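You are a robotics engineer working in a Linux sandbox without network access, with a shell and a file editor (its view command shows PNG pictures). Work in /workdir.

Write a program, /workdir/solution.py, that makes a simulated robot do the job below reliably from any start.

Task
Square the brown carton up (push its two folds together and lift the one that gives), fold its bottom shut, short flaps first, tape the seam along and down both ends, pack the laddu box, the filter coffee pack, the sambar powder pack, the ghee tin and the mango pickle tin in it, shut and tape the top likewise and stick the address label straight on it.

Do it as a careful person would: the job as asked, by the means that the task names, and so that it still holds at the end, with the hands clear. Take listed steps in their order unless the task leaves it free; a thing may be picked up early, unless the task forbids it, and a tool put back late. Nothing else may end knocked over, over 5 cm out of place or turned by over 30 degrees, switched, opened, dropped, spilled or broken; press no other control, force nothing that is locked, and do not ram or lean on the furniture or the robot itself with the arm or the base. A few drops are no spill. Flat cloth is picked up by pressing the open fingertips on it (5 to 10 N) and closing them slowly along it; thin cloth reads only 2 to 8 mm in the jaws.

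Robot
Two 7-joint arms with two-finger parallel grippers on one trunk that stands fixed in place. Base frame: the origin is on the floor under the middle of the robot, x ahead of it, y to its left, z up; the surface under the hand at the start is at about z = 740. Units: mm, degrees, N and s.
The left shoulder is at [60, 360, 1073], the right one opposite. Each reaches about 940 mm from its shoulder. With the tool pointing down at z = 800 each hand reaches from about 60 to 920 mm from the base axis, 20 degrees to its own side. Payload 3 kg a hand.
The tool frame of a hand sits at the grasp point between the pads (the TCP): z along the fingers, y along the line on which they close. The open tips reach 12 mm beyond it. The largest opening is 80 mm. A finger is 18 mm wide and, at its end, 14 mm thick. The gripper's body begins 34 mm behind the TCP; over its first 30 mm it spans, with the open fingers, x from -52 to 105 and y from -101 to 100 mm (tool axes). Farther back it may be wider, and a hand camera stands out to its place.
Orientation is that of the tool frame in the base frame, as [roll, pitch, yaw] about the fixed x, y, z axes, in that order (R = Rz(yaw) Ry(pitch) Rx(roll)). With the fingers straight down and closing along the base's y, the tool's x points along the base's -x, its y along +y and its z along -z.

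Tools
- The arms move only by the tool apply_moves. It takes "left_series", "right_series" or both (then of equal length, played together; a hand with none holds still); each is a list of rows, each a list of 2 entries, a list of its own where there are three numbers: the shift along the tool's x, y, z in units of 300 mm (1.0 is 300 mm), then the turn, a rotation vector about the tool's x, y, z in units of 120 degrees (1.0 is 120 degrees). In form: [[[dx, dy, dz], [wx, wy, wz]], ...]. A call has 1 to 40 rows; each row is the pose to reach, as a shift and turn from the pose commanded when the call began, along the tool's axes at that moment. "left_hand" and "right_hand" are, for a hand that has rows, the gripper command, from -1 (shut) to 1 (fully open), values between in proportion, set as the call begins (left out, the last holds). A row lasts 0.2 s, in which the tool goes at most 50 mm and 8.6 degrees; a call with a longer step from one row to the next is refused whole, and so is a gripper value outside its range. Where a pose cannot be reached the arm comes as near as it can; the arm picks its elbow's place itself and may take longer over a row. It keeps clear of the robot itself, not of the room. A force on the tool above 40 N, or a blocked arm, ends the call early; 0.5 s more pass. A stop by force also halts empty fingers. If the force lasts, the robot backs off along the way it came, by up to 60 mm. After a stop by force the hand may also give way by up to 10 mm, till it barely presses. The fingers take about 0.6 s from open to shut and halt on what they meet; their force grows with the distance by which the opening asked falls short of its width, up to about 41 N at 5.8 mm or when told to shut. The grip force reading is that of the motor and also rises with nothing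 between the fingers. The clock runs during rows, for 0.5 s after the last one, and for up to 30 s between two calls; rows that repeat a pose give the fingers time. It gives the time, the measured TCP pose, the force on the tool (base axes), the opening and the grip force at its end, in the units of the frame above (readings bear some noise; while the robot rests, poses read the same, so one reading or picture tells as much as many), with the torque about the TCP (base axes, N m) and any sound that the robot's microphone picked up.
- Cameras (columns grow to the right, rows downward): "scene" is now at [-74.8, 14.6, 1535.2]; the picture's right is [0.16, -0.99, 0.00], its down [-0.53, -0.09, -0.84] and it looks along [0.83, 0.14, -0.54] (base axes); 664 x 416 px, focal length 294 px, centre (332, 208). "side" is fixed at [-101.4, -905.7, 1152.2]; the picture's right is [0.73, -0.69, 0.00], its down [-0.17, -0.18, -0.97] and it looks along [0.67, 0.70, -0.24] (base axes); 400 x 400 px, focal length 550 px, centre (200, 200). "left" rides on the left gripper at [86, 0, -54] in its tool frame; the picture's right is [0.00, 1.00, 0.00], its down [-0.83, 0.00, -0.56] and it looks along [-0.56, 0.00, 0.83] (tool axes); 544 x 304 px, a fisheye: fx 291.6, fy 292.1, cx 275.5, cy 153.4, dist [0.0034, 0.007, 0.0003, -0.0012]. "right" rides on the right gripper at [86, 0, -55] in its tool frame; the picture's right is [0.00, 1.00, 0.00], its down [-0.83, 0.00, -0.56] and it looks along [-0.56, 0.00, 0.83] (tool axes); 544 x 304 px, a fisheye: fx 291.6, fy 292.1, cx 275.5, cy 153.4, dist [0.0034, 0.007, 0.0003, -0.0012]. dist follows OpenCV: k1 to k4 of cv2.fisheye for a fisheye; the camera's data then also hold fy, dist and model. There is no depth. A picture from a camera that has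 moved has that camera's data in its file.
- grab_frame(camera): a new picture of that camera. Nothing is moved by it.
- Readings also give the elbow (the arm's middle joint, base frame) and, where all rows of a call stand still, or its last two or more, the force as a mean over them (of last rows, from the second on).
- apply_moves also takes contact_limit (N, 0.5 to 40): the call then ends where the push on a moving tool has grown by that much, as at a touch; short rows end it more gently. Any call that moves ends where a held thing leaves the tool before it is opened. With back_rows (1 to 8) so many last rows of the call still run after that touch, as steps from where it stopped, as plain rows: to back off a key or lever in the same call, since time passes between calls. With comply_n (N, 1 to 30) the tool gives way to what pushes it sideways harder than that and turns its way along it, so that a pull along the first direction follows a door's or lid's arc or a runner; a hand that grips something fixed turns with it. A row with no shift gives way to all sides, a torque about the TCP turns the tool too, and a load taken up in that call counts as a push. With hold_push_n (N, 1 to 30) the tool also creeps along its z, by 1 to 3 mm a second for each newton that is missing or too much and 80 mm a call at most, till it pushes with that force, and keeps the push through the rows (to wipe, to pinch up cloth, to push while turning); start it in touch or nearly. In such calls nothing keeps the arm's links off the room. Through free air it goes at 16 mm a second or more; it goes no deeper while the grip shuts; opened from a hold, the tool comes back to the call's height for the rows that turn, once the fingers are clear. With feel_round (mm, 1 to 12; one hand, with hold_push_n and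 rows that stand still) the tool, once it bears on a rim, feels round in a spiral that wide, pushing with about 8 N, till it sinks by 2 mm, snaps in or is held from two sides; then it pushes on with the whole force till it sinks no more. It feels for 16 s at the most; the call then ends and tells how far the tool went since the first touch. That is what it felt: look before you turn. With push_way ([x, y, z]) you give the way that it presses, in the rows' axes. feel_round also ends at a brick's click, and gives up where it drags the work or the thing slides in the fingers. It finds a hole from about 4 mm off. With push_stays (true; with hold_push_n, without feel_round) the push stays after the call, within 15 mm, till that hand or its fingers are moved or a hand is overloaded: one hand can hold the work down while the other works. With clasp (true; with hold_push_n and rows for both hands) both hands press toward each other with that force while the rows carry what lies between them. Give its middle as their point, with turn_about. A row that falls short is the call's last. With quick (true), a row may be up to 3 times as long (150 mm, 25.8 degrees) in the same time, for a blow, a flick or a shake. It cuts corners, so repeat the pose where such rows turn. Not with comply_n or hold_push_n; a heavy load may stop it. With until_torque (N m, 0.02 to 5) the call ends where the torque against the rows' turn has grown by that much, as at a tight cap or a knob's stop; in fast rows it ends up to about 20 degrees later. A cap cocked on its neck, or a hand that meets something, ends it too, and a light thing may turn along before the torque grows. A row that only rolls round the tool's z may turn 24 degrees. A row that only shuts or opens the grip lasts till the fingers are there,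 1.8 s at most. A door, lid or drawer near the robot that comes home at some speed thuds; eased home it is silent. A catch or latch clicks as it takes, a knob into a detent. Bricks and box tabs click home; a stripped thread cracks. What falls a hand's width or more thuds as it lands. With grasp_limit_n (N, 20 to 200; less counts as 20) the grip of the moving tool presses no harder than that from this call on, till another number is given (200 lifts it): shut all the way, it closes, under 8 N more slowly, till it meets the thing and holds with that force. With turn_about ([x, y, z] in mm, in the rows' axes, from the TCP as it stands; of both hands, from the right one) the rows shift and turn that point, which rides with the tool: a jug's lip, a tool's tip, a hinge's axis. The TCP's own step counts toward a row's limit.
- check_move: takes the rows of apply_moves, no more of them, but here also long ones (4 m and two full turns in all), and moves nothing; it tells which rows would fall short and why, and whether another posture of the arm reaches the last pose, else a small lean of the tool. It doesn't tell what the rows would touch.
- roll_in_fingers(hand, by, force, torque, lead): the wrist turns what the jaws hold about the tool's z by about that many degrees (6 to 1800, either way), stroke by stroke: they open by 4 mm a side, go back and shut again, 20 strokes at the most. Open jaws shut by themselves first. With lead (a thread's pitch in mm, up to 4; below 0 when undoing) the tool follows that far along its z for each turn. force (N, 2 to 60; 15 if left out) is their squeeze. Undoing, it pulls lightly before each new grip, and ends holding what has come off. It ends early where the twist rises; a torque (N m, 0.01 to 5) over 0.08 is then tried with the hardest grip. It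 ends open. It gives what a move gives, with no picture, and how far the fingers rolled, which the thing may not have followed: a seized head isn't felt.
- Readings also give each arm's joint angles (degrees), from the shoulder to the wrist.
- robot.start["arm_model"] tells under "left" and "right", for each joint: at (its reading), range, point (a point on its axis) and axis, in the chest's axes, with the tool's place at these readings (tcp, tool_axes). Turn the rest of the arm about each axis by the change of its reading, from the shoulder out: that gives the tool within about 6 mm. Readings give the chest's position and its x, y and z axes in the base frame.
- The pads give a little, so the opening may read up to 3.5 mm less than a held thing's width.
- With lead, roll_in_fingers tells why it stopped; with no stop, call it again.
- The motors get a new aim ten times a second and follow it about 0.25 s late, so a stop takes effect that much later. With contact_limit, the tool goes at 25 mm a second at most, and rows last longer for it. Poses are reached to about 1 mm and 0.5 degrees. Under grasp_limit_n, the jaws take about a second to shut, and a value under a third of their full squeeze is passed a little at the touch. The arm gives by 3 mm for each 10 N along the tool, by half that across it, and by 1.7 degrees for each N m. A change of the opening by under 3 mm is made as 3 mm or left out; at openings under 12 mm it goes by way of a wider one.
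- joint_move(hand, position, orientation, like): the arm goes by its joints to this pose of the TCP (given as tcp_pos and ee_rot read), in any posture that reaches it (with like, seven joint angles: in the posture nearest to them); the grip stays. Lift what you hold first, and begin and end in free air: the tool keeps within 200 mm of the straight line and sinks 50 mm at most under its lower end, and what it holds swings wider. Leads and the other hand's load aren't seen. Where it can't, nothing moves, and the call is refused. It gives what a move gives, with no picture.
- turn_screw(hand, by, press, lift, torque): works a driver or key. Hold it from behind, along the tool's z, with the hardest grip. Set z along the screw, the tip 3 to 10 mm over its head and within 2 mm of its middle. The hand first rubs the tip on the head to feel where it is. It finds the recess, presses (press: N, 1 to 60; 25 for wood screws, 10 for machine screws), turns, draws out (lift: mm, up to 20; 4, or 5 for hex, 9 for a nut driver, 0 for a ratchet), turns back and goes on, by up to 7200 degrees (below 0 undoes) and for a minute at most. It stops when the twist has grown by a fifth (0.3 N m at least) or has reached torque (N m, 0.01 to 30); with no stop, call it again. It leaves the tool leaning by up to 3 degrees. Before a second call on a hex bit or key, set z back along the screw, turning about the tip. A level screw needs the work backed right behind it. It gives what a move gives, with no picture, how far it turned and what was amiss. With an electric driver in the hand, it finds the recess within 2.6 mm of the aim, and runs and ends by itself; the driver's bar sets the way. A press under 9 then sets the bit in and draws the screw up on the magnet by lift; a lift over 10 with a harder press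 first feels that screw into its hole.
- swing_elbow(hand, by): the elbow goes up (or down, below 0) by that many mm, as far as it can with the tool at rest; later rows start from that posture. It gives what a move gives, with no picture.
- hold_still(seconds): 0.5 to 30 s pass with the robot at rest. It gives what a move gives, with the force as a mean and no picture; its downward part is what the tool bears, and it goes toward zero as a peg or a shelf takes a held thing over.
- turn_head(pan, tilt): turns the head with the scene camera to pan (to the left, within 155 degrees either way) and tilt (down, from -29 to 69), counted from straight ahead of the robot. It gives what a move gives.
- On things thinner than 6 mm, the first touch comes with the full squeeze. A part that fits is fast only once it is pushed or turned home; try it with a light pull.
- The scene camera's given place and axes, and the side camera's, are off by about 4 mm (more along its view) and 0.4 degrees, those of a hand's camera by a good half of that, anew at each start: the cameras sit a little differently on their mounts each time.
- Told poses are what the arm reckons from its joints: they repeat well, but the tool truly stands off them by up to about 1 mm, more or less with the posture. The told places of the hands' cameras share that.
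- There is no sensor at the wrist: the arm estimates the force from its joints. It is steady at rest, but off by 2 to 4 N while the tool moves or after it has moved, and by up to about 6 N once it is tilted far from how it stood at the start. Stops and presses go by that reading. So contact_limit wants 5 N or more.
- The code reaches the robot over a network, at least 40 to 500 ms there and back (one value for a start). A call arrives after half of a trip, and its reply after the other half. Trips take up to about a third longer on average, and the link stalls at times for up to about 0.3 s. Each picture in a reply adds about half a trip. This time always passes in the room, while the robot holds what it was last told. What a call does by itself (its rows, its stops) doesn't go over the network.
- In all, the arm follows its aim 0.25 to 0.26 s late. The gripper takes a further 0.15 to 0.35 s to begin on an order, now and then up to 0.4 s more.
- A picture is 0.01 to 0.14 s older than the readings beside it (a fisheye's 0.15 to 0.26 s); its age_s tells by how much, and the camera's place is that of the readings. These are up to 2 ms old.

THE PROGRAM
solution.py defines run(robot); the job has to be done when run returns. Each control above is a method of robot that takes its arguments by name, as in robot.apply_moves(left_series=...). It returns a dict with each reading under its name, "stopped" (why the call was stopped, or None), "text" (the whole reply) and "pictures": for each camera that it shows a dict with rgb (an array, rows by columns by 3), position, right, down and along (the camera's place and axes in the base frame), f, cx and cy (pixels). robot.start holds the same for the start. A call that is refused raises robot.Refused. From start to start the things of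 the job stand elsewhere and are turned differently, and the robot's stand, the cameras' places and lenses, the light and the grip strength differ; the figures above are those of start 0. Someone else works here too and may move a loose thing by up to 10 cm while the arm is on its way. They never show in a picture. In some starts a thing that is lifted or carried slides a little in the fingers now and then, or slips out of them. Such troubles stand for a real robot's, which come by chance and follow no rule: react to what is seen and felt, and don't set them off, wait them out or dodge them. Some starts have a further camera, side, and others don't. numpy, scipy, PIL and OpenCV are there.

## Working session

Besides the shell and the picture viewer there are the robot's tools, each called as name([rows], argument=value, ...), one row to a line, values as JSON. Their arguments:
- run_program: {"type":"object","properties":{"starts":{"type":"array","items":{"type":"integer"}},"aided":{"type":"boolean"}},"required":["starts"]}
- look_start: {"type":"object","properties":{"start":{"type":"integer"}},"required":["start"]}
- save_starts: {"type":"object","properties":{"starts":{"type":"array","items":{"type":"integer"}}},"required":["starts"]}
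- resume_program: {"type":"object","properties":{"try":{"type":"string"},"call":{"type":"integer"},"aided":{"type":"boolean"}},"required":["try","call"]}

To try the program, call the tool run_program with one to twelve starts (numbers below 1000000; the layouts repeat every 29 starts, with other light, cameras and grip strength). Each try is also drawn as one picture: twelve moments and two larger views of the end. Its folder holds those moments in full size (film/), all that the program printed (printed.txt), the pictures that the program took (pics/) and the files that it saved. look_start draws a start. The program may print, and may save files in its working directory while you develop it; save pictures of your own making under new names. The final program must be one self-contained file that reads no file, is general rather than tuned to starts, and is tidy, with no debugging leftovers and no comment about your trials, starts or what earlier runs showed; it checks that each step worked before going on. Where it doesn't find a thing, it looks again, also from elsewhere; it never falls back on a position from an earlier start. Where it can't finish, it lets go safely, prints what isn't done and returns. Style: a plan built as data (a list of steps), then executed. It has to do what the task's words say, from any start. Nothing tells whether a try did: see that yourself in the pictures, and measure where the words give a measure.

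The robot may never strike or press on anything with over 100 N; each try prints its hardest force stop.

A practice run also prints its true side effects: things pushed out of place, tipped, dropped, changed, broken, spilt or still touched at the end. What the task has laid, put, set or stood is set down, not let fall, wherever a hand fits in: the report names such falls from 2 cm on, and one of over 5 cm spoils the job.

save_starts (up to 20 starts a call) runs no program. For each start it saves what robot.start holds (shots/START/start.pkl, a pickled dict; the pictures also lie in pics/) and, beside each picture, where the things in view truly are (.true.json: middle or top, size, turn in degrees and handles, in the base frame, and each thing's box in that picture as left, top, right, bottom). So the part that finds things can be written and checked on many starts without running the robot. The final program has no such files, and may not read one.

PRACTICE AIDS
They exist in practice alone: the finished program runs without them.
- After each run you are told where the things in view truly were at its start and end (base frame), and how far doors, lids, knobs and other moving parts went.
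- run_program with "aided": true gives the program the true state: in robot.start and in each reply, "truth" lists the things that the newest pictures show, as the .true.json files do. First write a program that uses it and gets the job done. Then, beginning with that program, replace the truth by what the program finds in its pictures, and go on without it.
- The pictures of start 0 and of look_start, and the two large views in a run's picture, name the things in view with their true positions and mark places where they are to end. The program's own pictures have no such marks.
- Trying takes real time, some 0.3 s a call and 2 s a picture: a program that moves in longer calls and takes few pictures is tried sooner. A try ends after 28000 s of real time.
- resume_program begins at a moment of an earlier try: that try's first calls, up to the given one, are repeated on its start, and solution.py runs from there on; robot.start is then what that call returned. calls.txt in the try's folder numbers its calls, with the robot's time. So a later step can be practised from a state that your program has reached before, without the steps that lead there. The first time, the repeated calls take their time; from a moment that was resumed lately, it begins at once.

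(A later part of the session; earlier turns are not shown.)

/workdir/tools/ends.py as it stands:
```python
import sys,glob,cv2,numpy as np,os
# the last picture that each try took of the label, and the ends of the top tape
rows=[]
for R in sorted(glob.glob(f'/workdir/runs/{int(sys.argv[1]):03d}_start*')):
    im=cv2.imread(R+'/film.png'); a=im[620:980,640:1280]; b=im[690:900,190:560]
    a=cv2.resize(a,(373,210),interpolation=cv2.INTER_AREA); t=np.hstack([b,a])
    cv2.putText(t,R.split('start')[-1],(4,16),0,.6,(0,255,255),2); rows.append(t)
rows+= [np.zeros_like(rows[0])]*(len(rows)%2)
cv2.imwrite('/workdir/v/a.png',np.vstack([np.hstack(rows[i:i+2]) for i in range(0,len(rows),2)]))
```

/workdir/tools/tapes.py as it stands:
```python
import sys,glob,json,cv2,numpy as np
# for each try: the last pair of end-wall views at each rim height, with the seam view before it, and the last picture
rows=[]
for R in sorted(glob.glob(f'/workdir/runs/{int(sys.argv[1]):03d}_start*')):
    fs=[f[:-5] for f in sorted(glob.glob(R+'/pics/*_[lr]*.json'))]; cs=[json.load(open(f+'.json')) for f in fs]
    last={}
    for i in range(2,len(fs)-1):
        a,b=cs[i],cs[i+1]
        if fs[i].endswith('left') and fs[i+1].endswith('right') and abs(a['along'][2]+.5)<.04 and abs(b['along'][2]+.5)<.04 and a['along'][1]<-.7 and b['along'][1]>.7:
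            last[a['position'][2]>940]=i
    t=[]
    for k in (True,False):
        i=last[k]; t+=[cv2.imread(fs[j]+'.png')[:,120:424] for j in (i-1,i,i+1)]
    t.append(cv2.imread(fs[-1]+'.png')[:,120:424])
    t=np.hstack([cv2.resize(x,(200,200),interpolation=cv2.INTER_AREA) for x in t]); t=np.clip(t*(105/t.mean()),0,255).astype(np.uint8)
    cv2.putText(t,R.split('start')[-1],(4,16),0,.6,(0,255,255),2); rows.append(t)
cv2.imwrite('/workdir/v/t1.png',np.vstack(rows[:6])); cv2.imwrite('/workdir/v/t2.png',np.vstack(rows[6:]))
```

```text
truly, at the end (base frame, mm): brown carton middle [749.0, -126.0, 792.0], turned -93.0 degrees; laddu box middle [674.0, -169.0, 765.0], turned -2.0 degrees; brown carton inside top [673.0, -122.0, 748.0], turned -93.0 degrees; filter coffee pack middle [678.0, -88.0, 765.0], turned -2.0 degrees; sambar powder pack middle [676.0, -96.0, 797.0], turned -1.0 degrees; ghee tin middle [642.0, -165.0, 802.0], turned -83.0 degrees; mango pickle tin middle [703.0, -169.0, 802.0], turned -82.0 degrees; address label middle [638.0, -122.0, 845.0], turned -2.0 degrees; brown carton right top flap middle [669.0, -197.0, 839.0], turned to 89.9 degrees (shut 90.0, open 0.0); brown carton left top flap middle [676.0, -49.0, 839.0], turned to 89.9 degrees (shut 90.0, open 0.0); brown carton back top flap middle [634.0, -122.0, 843.0], turned to 90.2 degrees (shut 90.0, open 0.0); brown carton right wall middle [667.0, -235.0, 792.0], turned to 89.5 degrees (shut 90.0, open 0.0); brown carton left wall middle [678.0, -11.0, 792.0], turned to 89.5 degrees (shut 90.0, open 0.0); brown carton front top flap middle [711.0, -124.0, 843.0], turned to 90.2 degrees (shut 90.0, open 0.0); brown carton back wall middle [596.0, -120.0, 792.0], turned to 90.5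 degrees (shut 90.0, open 0.0); red tape gun middle [725.0, -502.0, 769.0], turned 8.0 degrees
truly, parts that move: brown carton back bottom flap turns from 90 (shut) to 0 (open) degrees: 0 at the start, 0 to 90.3 on the way, 90 at the end; brown carton back wall turns from 90 (shut) to 0 (open) degrees: 178 at the start, 45 to 178 on the way, 90.5 at the end; brown carton back top flap turns from 90 (shut) to 0 (open) degrees: 0 at the start, -100.4 to 90.3 on the way, 90.2 at the end; brown carton front bottom flap turns from 90 (shut) to 0 (open) degrees: 0 at the start, 0 to 90.3 on the way, 90 at the end; brown carton left bottom flap turns from 90 (shut) to 0 (open) degrees: 0 at the start, 0 to 137.2 on the way, 89.7 at the end; brown carton left wall turns from 90 (shut) to 0 (open) degrees: 2 at the start, 2 to 135 on the way, 89.5 at the end; brown carton front top flap turns from 90 (shut) to 0 (open) degrees: 0 at the start, -101.4 to 90.3 on the way, 90.2 at the end; brown carton left top flap turns from 90 (shut) to 0 (open) degrees: 0 at the start, -103.7 to 102.3 on the way, 89.9 at the end
Trouble in 'tape the bottom': the tape gun has shifted in the fingers
Trouble in 'pack the laddu box': the fingers do not get round the laddu box
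The carton is packed, taped and labelled.

start 2149: the program ran to its end; ended at 1003 s after 415 calls; force stops 0; side effects: none; picture: runs/175_start2149/film.png
truly, at the start (base frame, mm): brown carton middle [735.0, -113.0, 742.0], turned -123.0 degrees; laddu box middle [654.0, 303.0, 757.0], turned 23.0 degrees; brown carton inside top [698.0, -88.0, 818.0], turned -123.0 degrees; filter coffee pack middle [651.0, 181.0, 758.0], turned -22.0 degrees; sambar powder pack middle [797.0, 273.0, 755.0], turned -3.0 degrees; ghee tin middle [795.0, 99.0, 760.0], turned -91.0 degrees; mango pickle tin middle [866.0, 195.0, 760.0], turned -86.0 degrees; address label middle [897.0, -261.0, 815.0], turned -88.0 degrees; brown carton back wall middle [653.0, -238.0, 751.0], turned to 178.0 degrees (shut 90.0, open 0.0); brown carton right bottom flap middle [563.0, -221.0, 744.0], turned to -0.0 degrees (shut 90.0, open 0.0); brown carton back bottom flap middle [579.0, -189.0, 751.0], turned to 0.0 degrees (shut 90.0, open 0.0); brown carton back top flap middle [727.0, -287.0, 751.0], turned to 0.0 degrees (shut 90.0, open 0.0); red tape gun middle [747.0, -471.0, 769.0], turned 3.0 degrees; brown carton front bottom flap middle [661.0, -64.0, 742.0], turned to 0.0 degrees (shut 90.0, open 0.0); brown carton front top flap middle [809.0, -161.0, 742.0], turned to 0.0 degrees (shut 90.0, open 0.0); brown carton left wall middle [754.0, -83.0, 748.0], turned to 2.0 degrees (shut 90.0, open 0.0)
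truly, at the end (base frame, mm): brown carton middle [765.0, -79.0, 792.0], turned -95.0 degrees; laddu box middle [695.0, -117.0, 765.0], turned -5.0 degrees; brown carton inside top [689.0, -72.0, 748.0], turned -95.0 degrees; filter coffee pack middle [701.0, -33.0, 765.0], turned -4.0 degrees; sambar powder pack middle [701.0, -35.0, 798.0], turned -3.0 degrees; ghee tin middle [664.0, -113.0, 802.0], turned -80.0 degrees; mango pickle tin middle [722.0, -115.0, 802.0], turned -85.0 degrees; address label middle [656.0, -75.0, 845.0], turned -5.0 degrees; brown carton left top flap middle [695.0, 0.0, 839.0], turned to 89.9 degrees (shut 90.0, open 0.0); brown carton back top flap middle [650.0, -71.0, 843.0], turned to 90.2 degrees (shut 90.0, open 0.0); brown carton right top flap middle [682.0, -147.0, 839.0], turned to 89.9 degrees (shut 90.0, open 0.0); brown carton left wall middle [697.0, 38.0, 792.0], turned to 89.2 degrees (shut 90.0, open 0.0); brown carton front top flap middle [727.0, -75.0, 843.0], turned to 90.2 degrees (shut 90.0, open 0.0); brown carton right wall middle [679.0, -185.0, 792.0], turned to 89.2 degrees (shut 90.0, open 0.0); brown carton back wall middle [612.0, -68.0, 792.0], turned to 90.8 degrees (shut 90.0, open 0.0); brown carton left bottom flap middle [695.0, 0.0, 745.0], turned to 89.7 degrees (shut 90.0, open 0.0)
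truly, parts that move: brown carton back wall turns from 90 (shut) to 0 (open) degrees: 178 at the start, 45 to 178 on the way, 90.8 at the end; brown carton right bottom flap turns from 90 (shut) to 0 (open) degrees: -0 at the start, -0.1 to 139.4 on the way, 89.7 at the end; brown carton back bottom flap turns from 90 (shut) to 0 (open) degrees: 0 at the start, -0.3 to 90.3 on the way, 90 at the end; brown carton back top flap turns from 90 (shut) to 0 (open) degrees: 0 at the start, -100.8 to 90.3 on the way, 90.2 at the end; brown carton front bottom flap turns from 90 (shut) to 0 (open) degrees: 0 at the start, 0 to 90.3 on the way, 90 at the end; brown carton front top flap turns from 90 (shut) to 0 (open) degrees: 0 at the start, -101.3 to 90.3 on the way, 90.2 at the end; brown carton left wall turns from 90 (shut) to 0 (open) degrees: 2 at the start, 2 to 135 on the way, 89.2 at the end; brown carton left bottom flap turns from 90 (shut) to 0 (open) degrees: 0 at the start, 0 to 134.4 on the way, 89.7 at the end
Trouble in 'pack the filter coffee pack': the filter coffee pack is not square in the jaws
The carton is packed, taped and labelled.

start 2150: the program ran to its end; ended at 1216 s after 486 calls; force stops 0; side effects: none; picture: runs/175_start2150/film.png
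truly, at the start (base frame, mm): brown carton middle [671.0, -129.0, 742.0], turned -88.0 degrees; laddu box middle [702.0, 211.0, 757.0], turned -15.0 degrees; brown carton inside top [627.0, -130.0, 818.0], turned -88.0 degrees; filter coffee pack middle [702.0, 62.0, 758.0], turned 18.0 degrees; sambar powder pack middle [828.0, 226.0, 755.0], turned -6.0 degrees; ghee tin middle [804.0, 50.0, 760.0], turned -96.0 degrees; mango pickle tin middle [881.0, 113.0, 760.0], turned -80.0 degrees; address label middle [963.0, -311.0, 815.0], turned -118.0 degrees; brown carton back bottom flap middle [587.0, -281.0, 751.0], turned to 0.0 degrees (shut 90.0, open 0.0); brown carton back wall middle [676.0, -278.0, 751.0], turned to 178.0 degrees (shut 90.0, open 0.0); brown carton back top flap middle [765.0, -275.0, 751.0], turned to 0.0 degrees (shut 90.0, open 0.0); brown carton front bottom flap middle [582.0, -132.0, 742.0], turned to 0.0 degrees (shut 90.0, open 0.0); brown carton left bottom flap middle [585.0, -96.0, 748.0], turned to 0.0 degrees (shut 90.0, open 0.0); brown carton left wall middle [670.0, -94.0, 748.0], turned to 2.0 degrees (shut 90.0, open 0.0); brown carton front top flap middle [760.0, -126.0, 742.0], turned to 0.0 degrees (shut 90.0, open 0.0); brown carton left top flap middle [755.0, -91.0, 748.0], turned to 0.0 degrees (shut 90.0, open 0.0)
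truly, at the end (base frame, mm): brown carton middle [767.0, 55.0, 792.0], turned -94.0 degrees; laddu box middle [697.0, 15.0, 765.0], turned -3.0 degrees; brown carton inside top [691.0, 60.0, 748.0], turned -94.0 degrees; filter coffee pack middle [701.0, 101.0, 765.0], turned -4.0 degrees; sambar powder pack middle [701.0, 99.0, 798.0], turned -4.0 degrees; ghee tin middle [664.0, 20.0, 802.0], turned -84.0 degrees; mango pickle tin middle [725.0, 18.0, 802.0], turned -71.0 degrees; address label middle [658.0, 59.0, 845.0], turned -4.0 degrees; brown carton back top flap middle [652.0, 61.0, 843.0], turned to 90.0 degrees (shut 90.0, open 0.0); brown carton left top flap middle [696.0, 133.0, 839.0], turned to 89.7 degrees (shut 90.0, open 0.0); brown carton front top flap middle [729.0, 58.0, 843.0], turned to 90.0 degrees (shut 90.0, open 0.0); brown carton right top flap middle [685.0, -14.0, 839.0], turned to 89.7 degrees (shut 90.0, open 0.0); brown carton back wall middle [614.0, 64.0, 792.0], turned to 90.8 degrees (shut 90.0, open 0.0); brown carton left wall middle [698.0, 171.0, 792.0], turned to 89.2 degrees (shut 90.0, open 0.0); brown carton right wall middle [683.0, -52.0, 792.0], turned to 89.2 degrees (shut 90.0, open 0.0); brown carton left bottom flap middle [696.0, 133.0, 745.0], turned to 89.7 degrees (shut 90.0, open 0.0)
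truly, parts that move: brown carton back bottom flap turns from 90 (shut) to 0 (open) degrees: 0 at the start, 0 to 90.3 on the way, 90 at the end; brown carton back wall turns from 90 (shut) to 0 (open) degrees: 178 at the start, 45 to 178 on the way, 90.8 at the end; brown carton back top flap turns from 90 (shut) to 0 (open) degrees: 0 at the start, -101 to 90 on the way, 90 at the end; brown carton front bottom flap turns from 90 (shut) to 0 (open) degrees: 0 at the start, 0 to 90.3 on the way, 90 at the end; brown carton left bottom flap turns from 90 (shut) to 0 (open) degrees: 0 at the start, 0 to 135.2 on the way, 89.7 at the end; brown carton left wall turns from 90 (shut) to 0 (open) degrees: 2 at the start, 2 to 135 on the way, 89.2 at the end; brown carton front top flap turns from 90 (shut) to 0 (open) degrees: 0 at the start, -101.7 to 90 on the way, 90 at the end; brown carton left top flap turns from 90 (shut) to 0 (open) degrees: 0 at the start, -103.5 to 101.8 on the way, 89.7 at the end
Trouble in 'clear the work area': the arm stopped: stopped in row 9 (left hand): the held thing left the tool; the commanded pose is now the measured one
Trouble in 'pack the sambar powder pack': the arm stopped: stopped in row 7 (left hand): the held thing left the tool; the commanded pose is now the measured one
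The carton is packed, taped and labelled.

start 2153: the program ran to its end; ended at 850 s after 385 calls; force stops 0; side effects: none; picture: runs/175_start2153/film.png
truly, at the start (base frame, mm): brown carton middle [690.0, -77.0, 742.0], turned -105.0 degrees; laddu box middle [639.0, 273.0, 757.0], turned 21.0 degrees; brown carton inside top [647.0, -65.0, 818.0], turned -105.0 degrees; filter coffee pack middle [645.0, 107.0, 758.0], turned 4.0 degrees; sambar powder pack middle [819.0, 269.0, 755.0], turned -13.0 degrees; ghee tin middle [747.0, 169.0, 760.0], turned -93.0 degrees; mango pickle tin middle [841.0, 146.0, 760.0], turned -59.0 degrees; address label middle [897.0, -246.0, 815.0], turned -94.0 degrees; brown carton back bottom flap middle [565.0, -198.0, 751.0], turned to 0.0 degrees (shut 90.0, open 0.0); brown carton right bottom flap middle [560.0, -233.0, 744.0], turned to -0.0 degrees (shut 90.0, open 0.0); brown carton back wall middle [651.0, -222.0, 751.0], turned to 178.0 degrees (shut 90.0, open 0.0); brown carton front bottom flap middle [605.0, -54.0, 742.0], turned to 0.0 degrees (shut 90.0, open 0.0); brown carton left bottom flap middle [618.0, -21.0, 748.0], turned to 0.0 degrees (shut 90.0, open 0.0); brown carton left wall middle [700.0, -43.0, 748.0], turned to 2.0 degrees (shut 90.0, open 0.0); brown carton back top flap middle [737.0, -245.0, 751.0], turned to 0.0 degrees (shut 90.0, open 0.0); brown carton front top flap middle [776.0, -100.0, 742.0], turned to 0.0 degrees (shut 90.0, open 0.0)
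truly, at the end (base frame, mm): brown carton middle [751.0, -46.0, 792.0], turned -92.0 degrees; laddu box middle [679.0, -89.0, 765.0], turned -2.0 degrees; brown carton inside top [675.0, -43.0, 748.0], turned -92.0 degrees; filter coffee pack middle [681.0, -7.0, 765.0], turned -2.0 degrees; sambar powder pack middle [681.0, -20.0, 797.0], turned -2.0 degrees; ghee tin middle [646.0, -88.0, 802.0], turned -83.0 degrees; mango pickle tin middle [704.0, -91.0, 802.0], turned -50.0 degrees; address label middle [642.0, -35.0, 845.0], turned -1.0 degrees; brown carton left top flap middle [677.0, 30.0, 839.0], turned to 89.9 degrees (shut 90.0, open 0.0); brown carton back top flap middle [636.0, -42.0, 843.0], turned to 90.2 degrees (shut 90.0, open 0.0); brown carton front top flap middle [713.0, -45.0, 843.0], turned to 90.2 degrees (shut 90.0, open 0.0); brown carton left wall middle [678.0, 68.0, 792.0], turned to 89.8 degrees (shut 90.0, open 0.0); brown carton right top flap middle [672.0, -117.0, 839.0], turned to 89.9 degrees (shut 90.0, open 0.0); brown carton back wall middle [598.0, -41.0, 792.0], turned to 90.2 degrees (shut 90.0, open 0.0); brown carton right wall middle [670.0, -155.0, 792.0], turned to 89.8 degrees (shut 90.0, open 0.0); brown carton left bottom flap middle [677.0, 30.0, 745.0], turned to 89.7 degrees (shut 90.0, open 0.0)
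truly, parts that move: brown carton back bottom flap turns from 90 (shut) to 0 (open) degrees: 0 at the start, 0 to 90.3 on the way, 90 at the end; brown carton right bottom flap turns from 90 (shut) to 0 (open) degrees: -0 at the start, -0.1 to 135.5 on the way, 89.7 at the end; brown carton back wall turns from 90 (shut) to 0 (open) degrees: 178 at the start, 45 to 178 on the way, 90.2 at the end; brown carton front bottom flap turns from 90 (shut) to 0 (open) degrees: 0 at the start, 0 to 90.3 on the way, 90 at the end; brown carton left bottom flap turns from 90 (shut) to 0 (open) degrees: 0 at the start, 0 to 138 on the way, 89.7 at the end; brown carton left wall turns from 90 (shut) to 0 (open) degrees: 2 at the start, 2 to 135 on the way, 89.8 at the end; brown carton back top flap turns from 90 (shut) to 0 (open) degrees: 0 at the start, -100.8 to 90.3 on the way, 90.2 at the end; brown carton front top flap turns from 90 (shut) to 0 (open) degrees: 0 at the start, -100.7 to 90.3 on the way, 90.2 at the end
The carton is packed, taped and labelled.

start 2155: the program ran to its end; ended at 965 s after 454 calls; force stops 0; side effects: none; picture: runs/175_start2155/film.png
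truly, at the start (base frame, mm): brown carton middle [744.0, -97.0, 742.0], turned -120.0 degrees; laddu box middle [657.0, 213.0, 757.0], turned -1.0 degrees; brown carton inside top [706.0, -75.0, 818.0], turned -120.0 degrees; filter coffee pack middle [613.0, 106.0, 758.0], turned -2.0 degrees; sambar powder pack middle [813.0, 245.0, 755.0], turned -13.0 degrees; ghee tin middle [715.0, 109.0, 760.0], turned -109.0 degrees; mango pickle tin middle [843.0, 130.0, 760.0], turned -78.0 degrees; address label middle [903.0, -305.0, 815.0], turned -82.0 degrees; brown carton back bottom flap middle [593.0, -183.0, 751.0], turned to 0.0 degrees (shut 90.0, open 0.0); brown carton back wall middle [670.0, -227.0, 751.0], turned to 178.0 degrees (shut 90.0, open 0.0); brown carton right bottom flap middle [578.0, -215.0, 744.0], turned to -0.0 degrees (shut 90.0, open 0.0); brown carton back top flap middle [747.0, -271.0, 751.0], turned to 0.0 degrees (shut 90.0, open 0.0); brown carton front bottom flap middle [667.0, -53.0, 742.0], turned to 0.0 degrees (shut 90.0, open 0.0); brown carton left bottom flap middle [688.0, -24.0, 748.0], turned to 0.0 degrees (shut 90.0, open 0.0); brown carton left wall middle [762.0, -67.0, 748.0], turned to 2.0 degrees (shut 90.0, open 0.0); brown carton front top flap middle [821.0, -141.0, 742.0], turned to 0.0 degrees (shut 90.0, open 0.0)
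truly, at the end (base frame, mm): brown carton middle [752.0, -140.0, 792.0], turned -94.0 degrees; laddu box middle [678.0, -179.0, 765.0], turned -4.0 degrees; brown carton inside top [675.0, -134.0, 748.0], turned -94.0 degrees; filter coffee pack middle [683.0, -95.0, 765.0], turned -3.0 degrees; sambar powder pack middle [683.0, -98.0, 798.0], turned -3.0 degrees; ghee tin middle [648.0, -177.0, 802.0], turned -95.0 degrees; mango pickle tin middle [704.0, -179.0, 802.0], turned -62.0 degrees; address label middle [640.0, -137.0, 845.0], turned -4.0 degrees; brown carton right top flap middle [668.0, -209.0, 839.0], turned to 89.9 degrees (shut 90.0, open 0.0); brown carton back top flap middle [636.0, -135.0, 843.0], turned to 90.2 degrees (shut 90.0, open 0.0); brown carton left top flap middle [681.0, -63.0, 839.0], turned to 89.9 degrees (shut 90.0, open 0.0); brown carton right wall middle [666.0, -247.0, 792.0], turned to 88.6 degrees (shut 90.0, open 0.0); brown carton front top flap middle [714.0, -137.0, 843.0], turned to 90.2 degrees (shut 90.0, open 0.0); brown carton left wall middle [683.0, -24.0, 792.0], turned to 88.6 degrees (shut 90.0, open 0.0); brown carton back wall middle [598.0, -132.0, 792.0], turned to 91.4 degrees (shut 90.0, open 0.0); brown carton right bottom flap middle [668.0, -209.0, 745.0], turned to 89.7 degrees (shut 90.0, open 0.0)
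truly, parts that move: brown carton back bottom flap turns from 90 (shut) to 0 (open) degrees: 0 at the start, 0 to 90.3 on the way, 90 at the end; brown carton back wall turns from 90 (shut) to 0 (open) degrees: 178 at the start, 45 to 178 on the way, 91.4 at the end; brown carton right bottom flap turns from 90 (shut) to 0 (open) degrees: -0 at the start, -0.1 to 134.4 on the way, 89.7 at the end; brown carton back top flap turns from 90 (shut) to 0 (open) degrees: 0 at the start, -100 to 90.3 on the way, 90.2 at the end; brown carton front bottom flap turns from 90 (shut) to 0 (open) degrees: 0 at the start, 0 to 90.3 on the way, 90 at the end; brown carton left bottom flap turns from 90 (shut) to 0 (open) degrees: 0 at the start, 0 to 139.7 on the way, 89.7 at the end; brown carton left wall turns from 90 (shut) to 0 (open) degrees: 2 at the start, 2 to 135 on the way, 88.6 at the end; brown carton front top flap turns from 90 (shut) to 0 (open) degrees: 0 at the start, -101.2 to 90.3 on the way, 90.2 at the end
Trouble in 'pack the mango pickle tin': the arm stopped: stopped in row 9 (left hand): the held thing left the tool; the commanded pose is now the measured one
Trouble in 'tape the top': the arm stopped: stopped in row 17 (right hand): the held thing left the tool; the commanded pose is now the measured one
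The carton is packed, taped and labelled.

start 2158: the program ran to its end; ended at 909 s after 427 calls; force stops 0; side effects: none; picture: runs/175_start2158/film.png
truly, at the start (base frame, mm): brown carton middle [729.0, -115.0, 742.0], turned -104.0 degrees; laddu box middle [624.0, 279.0, 757.0], turned -32.0 degrees; brown carton inside top [686.0, -104.0, 818.0], turned -104.0 degrees; filter coffee pack middle [612.0, 155.0, 758.0], turned -26.0 degrees; sambar powder pack middle [771.0, 253.0, 755.0], turned -9.0 degrees; ghee tin middle [762.0, 81.0, 760.0], turned -83.0 degrees; mango pickle tin middle [854.0, 137.0, 760.0], turned -76.0 degrees; address label middle [891.0, -285.0, 815.0], turned -95.0 degrees; brown carton back bottom flap middle [606.0, -239.0, 751.0], turned to 0.0 degrees (shut 90.0, open 0.0); brown carton right bottom flap middle [601.0, -274.0, 744.0], turned to -0.0 degrees (shut 90.0, open 0.0); brown carton back wall middle [692.0, -260.0, 751.0], turned to 178.0 degrees (shut 90.0, open 0.0); brown carton right wall middle [684.0, -295.0, 744.0], turned to 2.0 degrees (shut 90.0, open 0.0); brown carton front bottom flap middle [643.0, -93.0, 742.0], turned to 0.0 degrees (shut 90.0, open 0.0); brown carton left bottom flap middle [655.0, -60.0, 748.0], turned to 0.0 degrees (shut 90.0, open 0.0)
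truly, at the end (base frame, mm): brown carton middle [758.0, -85.0, 792.0], turned -96.0 degrees; laddu box middle [684.0, -126.0, 765.0], turned -5.0 degrees; brown carton inside top [681.0, -78.0, 748.0], turned -96.0 degrees; filter coffee pack middle [693.0, -38.0, 765.0], turned -5.0 degrees; sambar powder pack middle [693.0, -38.0, 798.0], turned -5.0 degrees; ghee tin middle [653.0, -118.0, 802.0], turned -71.0 degrees; mango pickle tin middle [711.0, -121.0, 802.0], turned -67.0 degrees; address label middle [649.0, -79.0, 845.0], turned -6.0 degrees; brown carton left top flap middle [689.0, -7.0, 839.0], turned to 89.9 degrees (shut 90.0, open 0.0); brown carton right top flap middle [673.0, -153.0, 839.0], turned to 89.9 degrees (shut 90.0, open 0.0); brown carton back top flap middle [642.0, -78.0, 843.0], turned to 90.2 degrees (shut 90.0, open 0.0); brown carton left wall middle [692.0, 32.0, 792.0], turned to 88.3 degrees (shut 90.0, open 0.0); brown carton front top flap middle [720.0, -82.0, 843.0], turned to 90.2 degrees (shut 90.0, open 0.0); brown carton right wall middle [670.0, -191.0, 792.0], turned to 88.3 degrees (shut 90.0, open 0.0); brown carton back wall middle [604.0, -74.0, 792.0], turned to 91.7 degrees (shut 90.0, open 0.0); brown carton left bottom flap middle [689.0, -7.0, 745.0], turned to 89.7 degrees (shut 90.0, open 0.0)
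truly, parts that move: brown carton back bottom flap turns from 90 (shut) to 0 (open) degrees: 0 at the start, 0 to 90.3 on the way, 90 at the end; brown carton right bottom flap turns from 90 (shut) to 0 (open) degrees: -0 at the start, -0.1 to 144.1 on the way, 89.7 at the end; brown carton back wall turns from 90 (shut) to 0 (open) degrees: 178 at the start, 45 to 178 on the way, 91.7 at the end; brown carton right wall turns from 90 (shut) to 0 (open) degrees: 2 at the start, 2 to 135 on the way, 88.3 at the end; brown carton front bottom flap turns from 90 (shut) to 0 (open) degrees: 0 at the start, 0 to 90.3 on the way, 90 at the end; brown carton left bottom flap turns from 90 (shut) to 0 (open) degrees: 0 at the start, 0 to 129.2 on the way, 89.7 at the end; brown carton right top flap turns from 90 (shut) to 0 (open) degrees: -0 at the start, -104 to 101.6 on the way, 89.9 at the end; brown carton back top flap turns from 90 (shut) to 0 (open) degrees: 0 at the start, -100.1 to 90.3 on the way, 90.2 at the end
Trouble in 'tape the bottom': the arm stopped: stopped in row 40 (right hand): the held thing left the tool; the commanded pose is now the measured one
The carton is packed, taped and labelled.

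start 2159: the program ran to its end; ended at 1156 s after 528 calls; force stops 0; side effects: none; picture: runs/175_start2159/film.png
truly, at the start (base frame, mm): brown carton middle [650.0, -264.0, 742.0], turned -65.0 degrees; laddu box middle [649.0, 26.0, 757.0], turned 18.0 degrees; brown carton inside top [610.0, -284.0, 818.0], turned -65.0 degrees; filter coffee pack middle [606.0, -88.0, 758.0], turned -13.0 degrees; sambar powder pack middle [790.0, 79.0, 755.0], turned -3.0 degrees; ghee tin middle [768.0, -72.0, 760.0], turned -116.0 degrees; mango pickle tin middle [887.0, -29.0, 760.0], turned -111.0 degrees; address label middle [914.0, -451.0, 815.0], turned -103.0 degrees; brown carton left bottom flap middle [558.0, -269.0, 748.0], turned to 0.0 degrees (shut 90.0, open 0.0); brown carton front bottom flap middle [570.0, -303.0, 742.0], turned to 0.0 degrees (shut 90.0, open 0.0); brown carton left wall middle [635.0, -233.0, 748.0], turned to 2.0 degrees (shut 90.0, open 0.0); brown carton back bottom flap middle [634.0, -438.0, 751.0], turned to 0.0 degrees (shut 90.0, open 0.0); brown carton left top flap middle [711.0, -196.0, 748.0], turned to 0.0 degrees (shut 90.0, open 0.0); brown carton right bottom flap middle [653.0, -468.0, 744.0], turned to -0.0 degrees (shut 90.0, open 0.0); brown carton back wall middle [714.0, -400.0, 751.0], turned to 178.0 degrees (shut 90.0, open 0.0); brown carton front top flap middle [730.0, -226.0, 742.0], turned to 0.0 degrees (shut 90.0, open 0.0)
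truly, at the end (base frame, mm): brown carton middle [757.0, -139.0, 792.0], turned -93.0 degrees; laddu box middle [688.0, -183.0, 765.0], turned -1.0 degrees; brown carton inside top [680.0, -136.0, 748.0], turned -93.0 degrees; filter coffee pack middle [690.0, -98.0, 765.0], turned -2.0 degrees; sambar powder pack middle [690.0, -100.0, 798.0], turned -1.0 degrees; ghee tin middle [657.0, -178.0, 802.0], turned -88.0 degrees; mango pickle tin middle [714.0, -178.0, 802.0], turned -85.0 degrees; address label middle [645.0, -140.0, 845.0], turned -3.0 degrees; brown carton right top flap middle [676.0, -211.0, 839.0], turned to 89.9 degrees (shut 90.0, open 0.0); brown carton back top flap middle [641.0, -137.0, 843.0], turned to 90.2 degrees (shut 90.0, open 0.0); brown carton left top flap middle [684.0, -64.0, 839.0], turned to 89.9 degrees (shut 90.0, open 0.0); brown carton right wall middle [675.0, -249.0, 792.0], turned to 88.6 degrees (shut 90.0, open 0.0); brown carton front top flap middle [719.0, -137.0, 843.0], turned to 90.2 degrees (shut 90.0, open 0.0); brown carton left wall middle [685.0, -26.0, 792.0], turned to 88.6 degrees (shut 90.0, open 0.0); brown carton back wall middle [603.0, -136.0, 792.0], turned to 91.4 degrees (shut 90.0, open 0.0); brown carton right bottom flap middle [676.0, -211.0, 745.0], turned to 89.7 degrees (shut 90.0, open 0.0)
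truly, parts that move: brown carton left bottom flap turns from 90 (shut) to 0 (open) degrees: 0 at the start, 0 to 136 on the way, 89.7 at the end; brown carton front bottom flap turns from 90 (shut) to 0 (open) degrees: 0 at the start, 0 to 90.3 on the way, 90 at the end; brown carton left wall turns from 90 (shut) to 0 (open) degrees: 2 at the start, 2 to 135 on the way, 88.6 at the end; brown carton back bottom flap turns from 90 (shut) to 0 (open) degrees: 0 at the start, 0 to 90.3 on the way, 90 at the end; brown carton left top flap turns from 90 (shut) to 0 (open) degrees: 0 at the start, -102.9 to 102.1 on the way, 89.9 at the end; brown carton right bottom flap turns from 90 (shut) to 0 (open) degrees: -0 at the start, -0.1 to 139.4 on the way, 89.7 at the end; brown carton back wall turns from 90 (shut) to 0 (open) degrees: 178 at the start, 45 to 178 on the way, 91.4 at the end; brown carton front top flap turns from 90 (shut) to 0 (open) degrees: 0 at the start, -101.5 to 90.3 on the way, 90.2 at the end
Trouble in 'clear the work area': the arm stopped: stopped in row 9 (left hand): the held thing left the tool; the commanded pose is now the measured one
Trouble in 'pack the sambar powder pack': the arm stopped: stopped in row 3 (left hand): the held thing left the tool; the commanded pose is now the measured one
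The carton is packed, taped and labelled.
```

```bash
cd /workdir && python3 tools/ends.py 175; python3 tools/tapes.py 175; echo; grep -n -iE "force|stopped" runs/175_start2128/calls.txt | head; grep -c "left the tool" runs/17[45]_start*/printed.txt; md5sum solution.py runs/175_start2128/solution.py runs/174_start2129/solution.py
```

```text
runs/174_start2117/printed.txt:0
runs/174_start2118/printed.txt:0
runs/174_start2119/printed.txt:1
runs/174_start2120/printed.txt:1
runs/174_start2121/printed.txt:1
runs/174_start2122/printed.txt:0
runs/174_start2123/printed.txt:0
runs/174_start2124/printed.txt:0
runs/174_start2125/printed.txt:0
runs/174_start2126/printed.txt:0
runs/174_start2127/printed.txt:0
runs/174_start2129/printed.txt:0
runs/175_start2128/printed.txt:0
runs/175_start2130/printed.txt:4
runs/175_start2131/printed.txt:0
runs/175_start2132/printed.txt:0
runs/175_start2141/printed.txt:0
runs/175_start2145/printed.txt:0
runs/175_start2149/printed.txt:0
runs/175_start2150/printed.txt:2
runs/175_start2153/printed.txt:0
runs/175_start2155/printed.txt:2
runs/175_start2158/printed.txt:1
runs/175_start2159/printed.txt:2
487b532de0b19b5c6605fde1bbb7deb8  solution.py
487b532de0b19b5c6605fde1bbb7deb8  runs/175_start2128/solution.py
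487b532de0b19b5c6605fde1bbb7deb8  runs/174_start2129/solution.py
```

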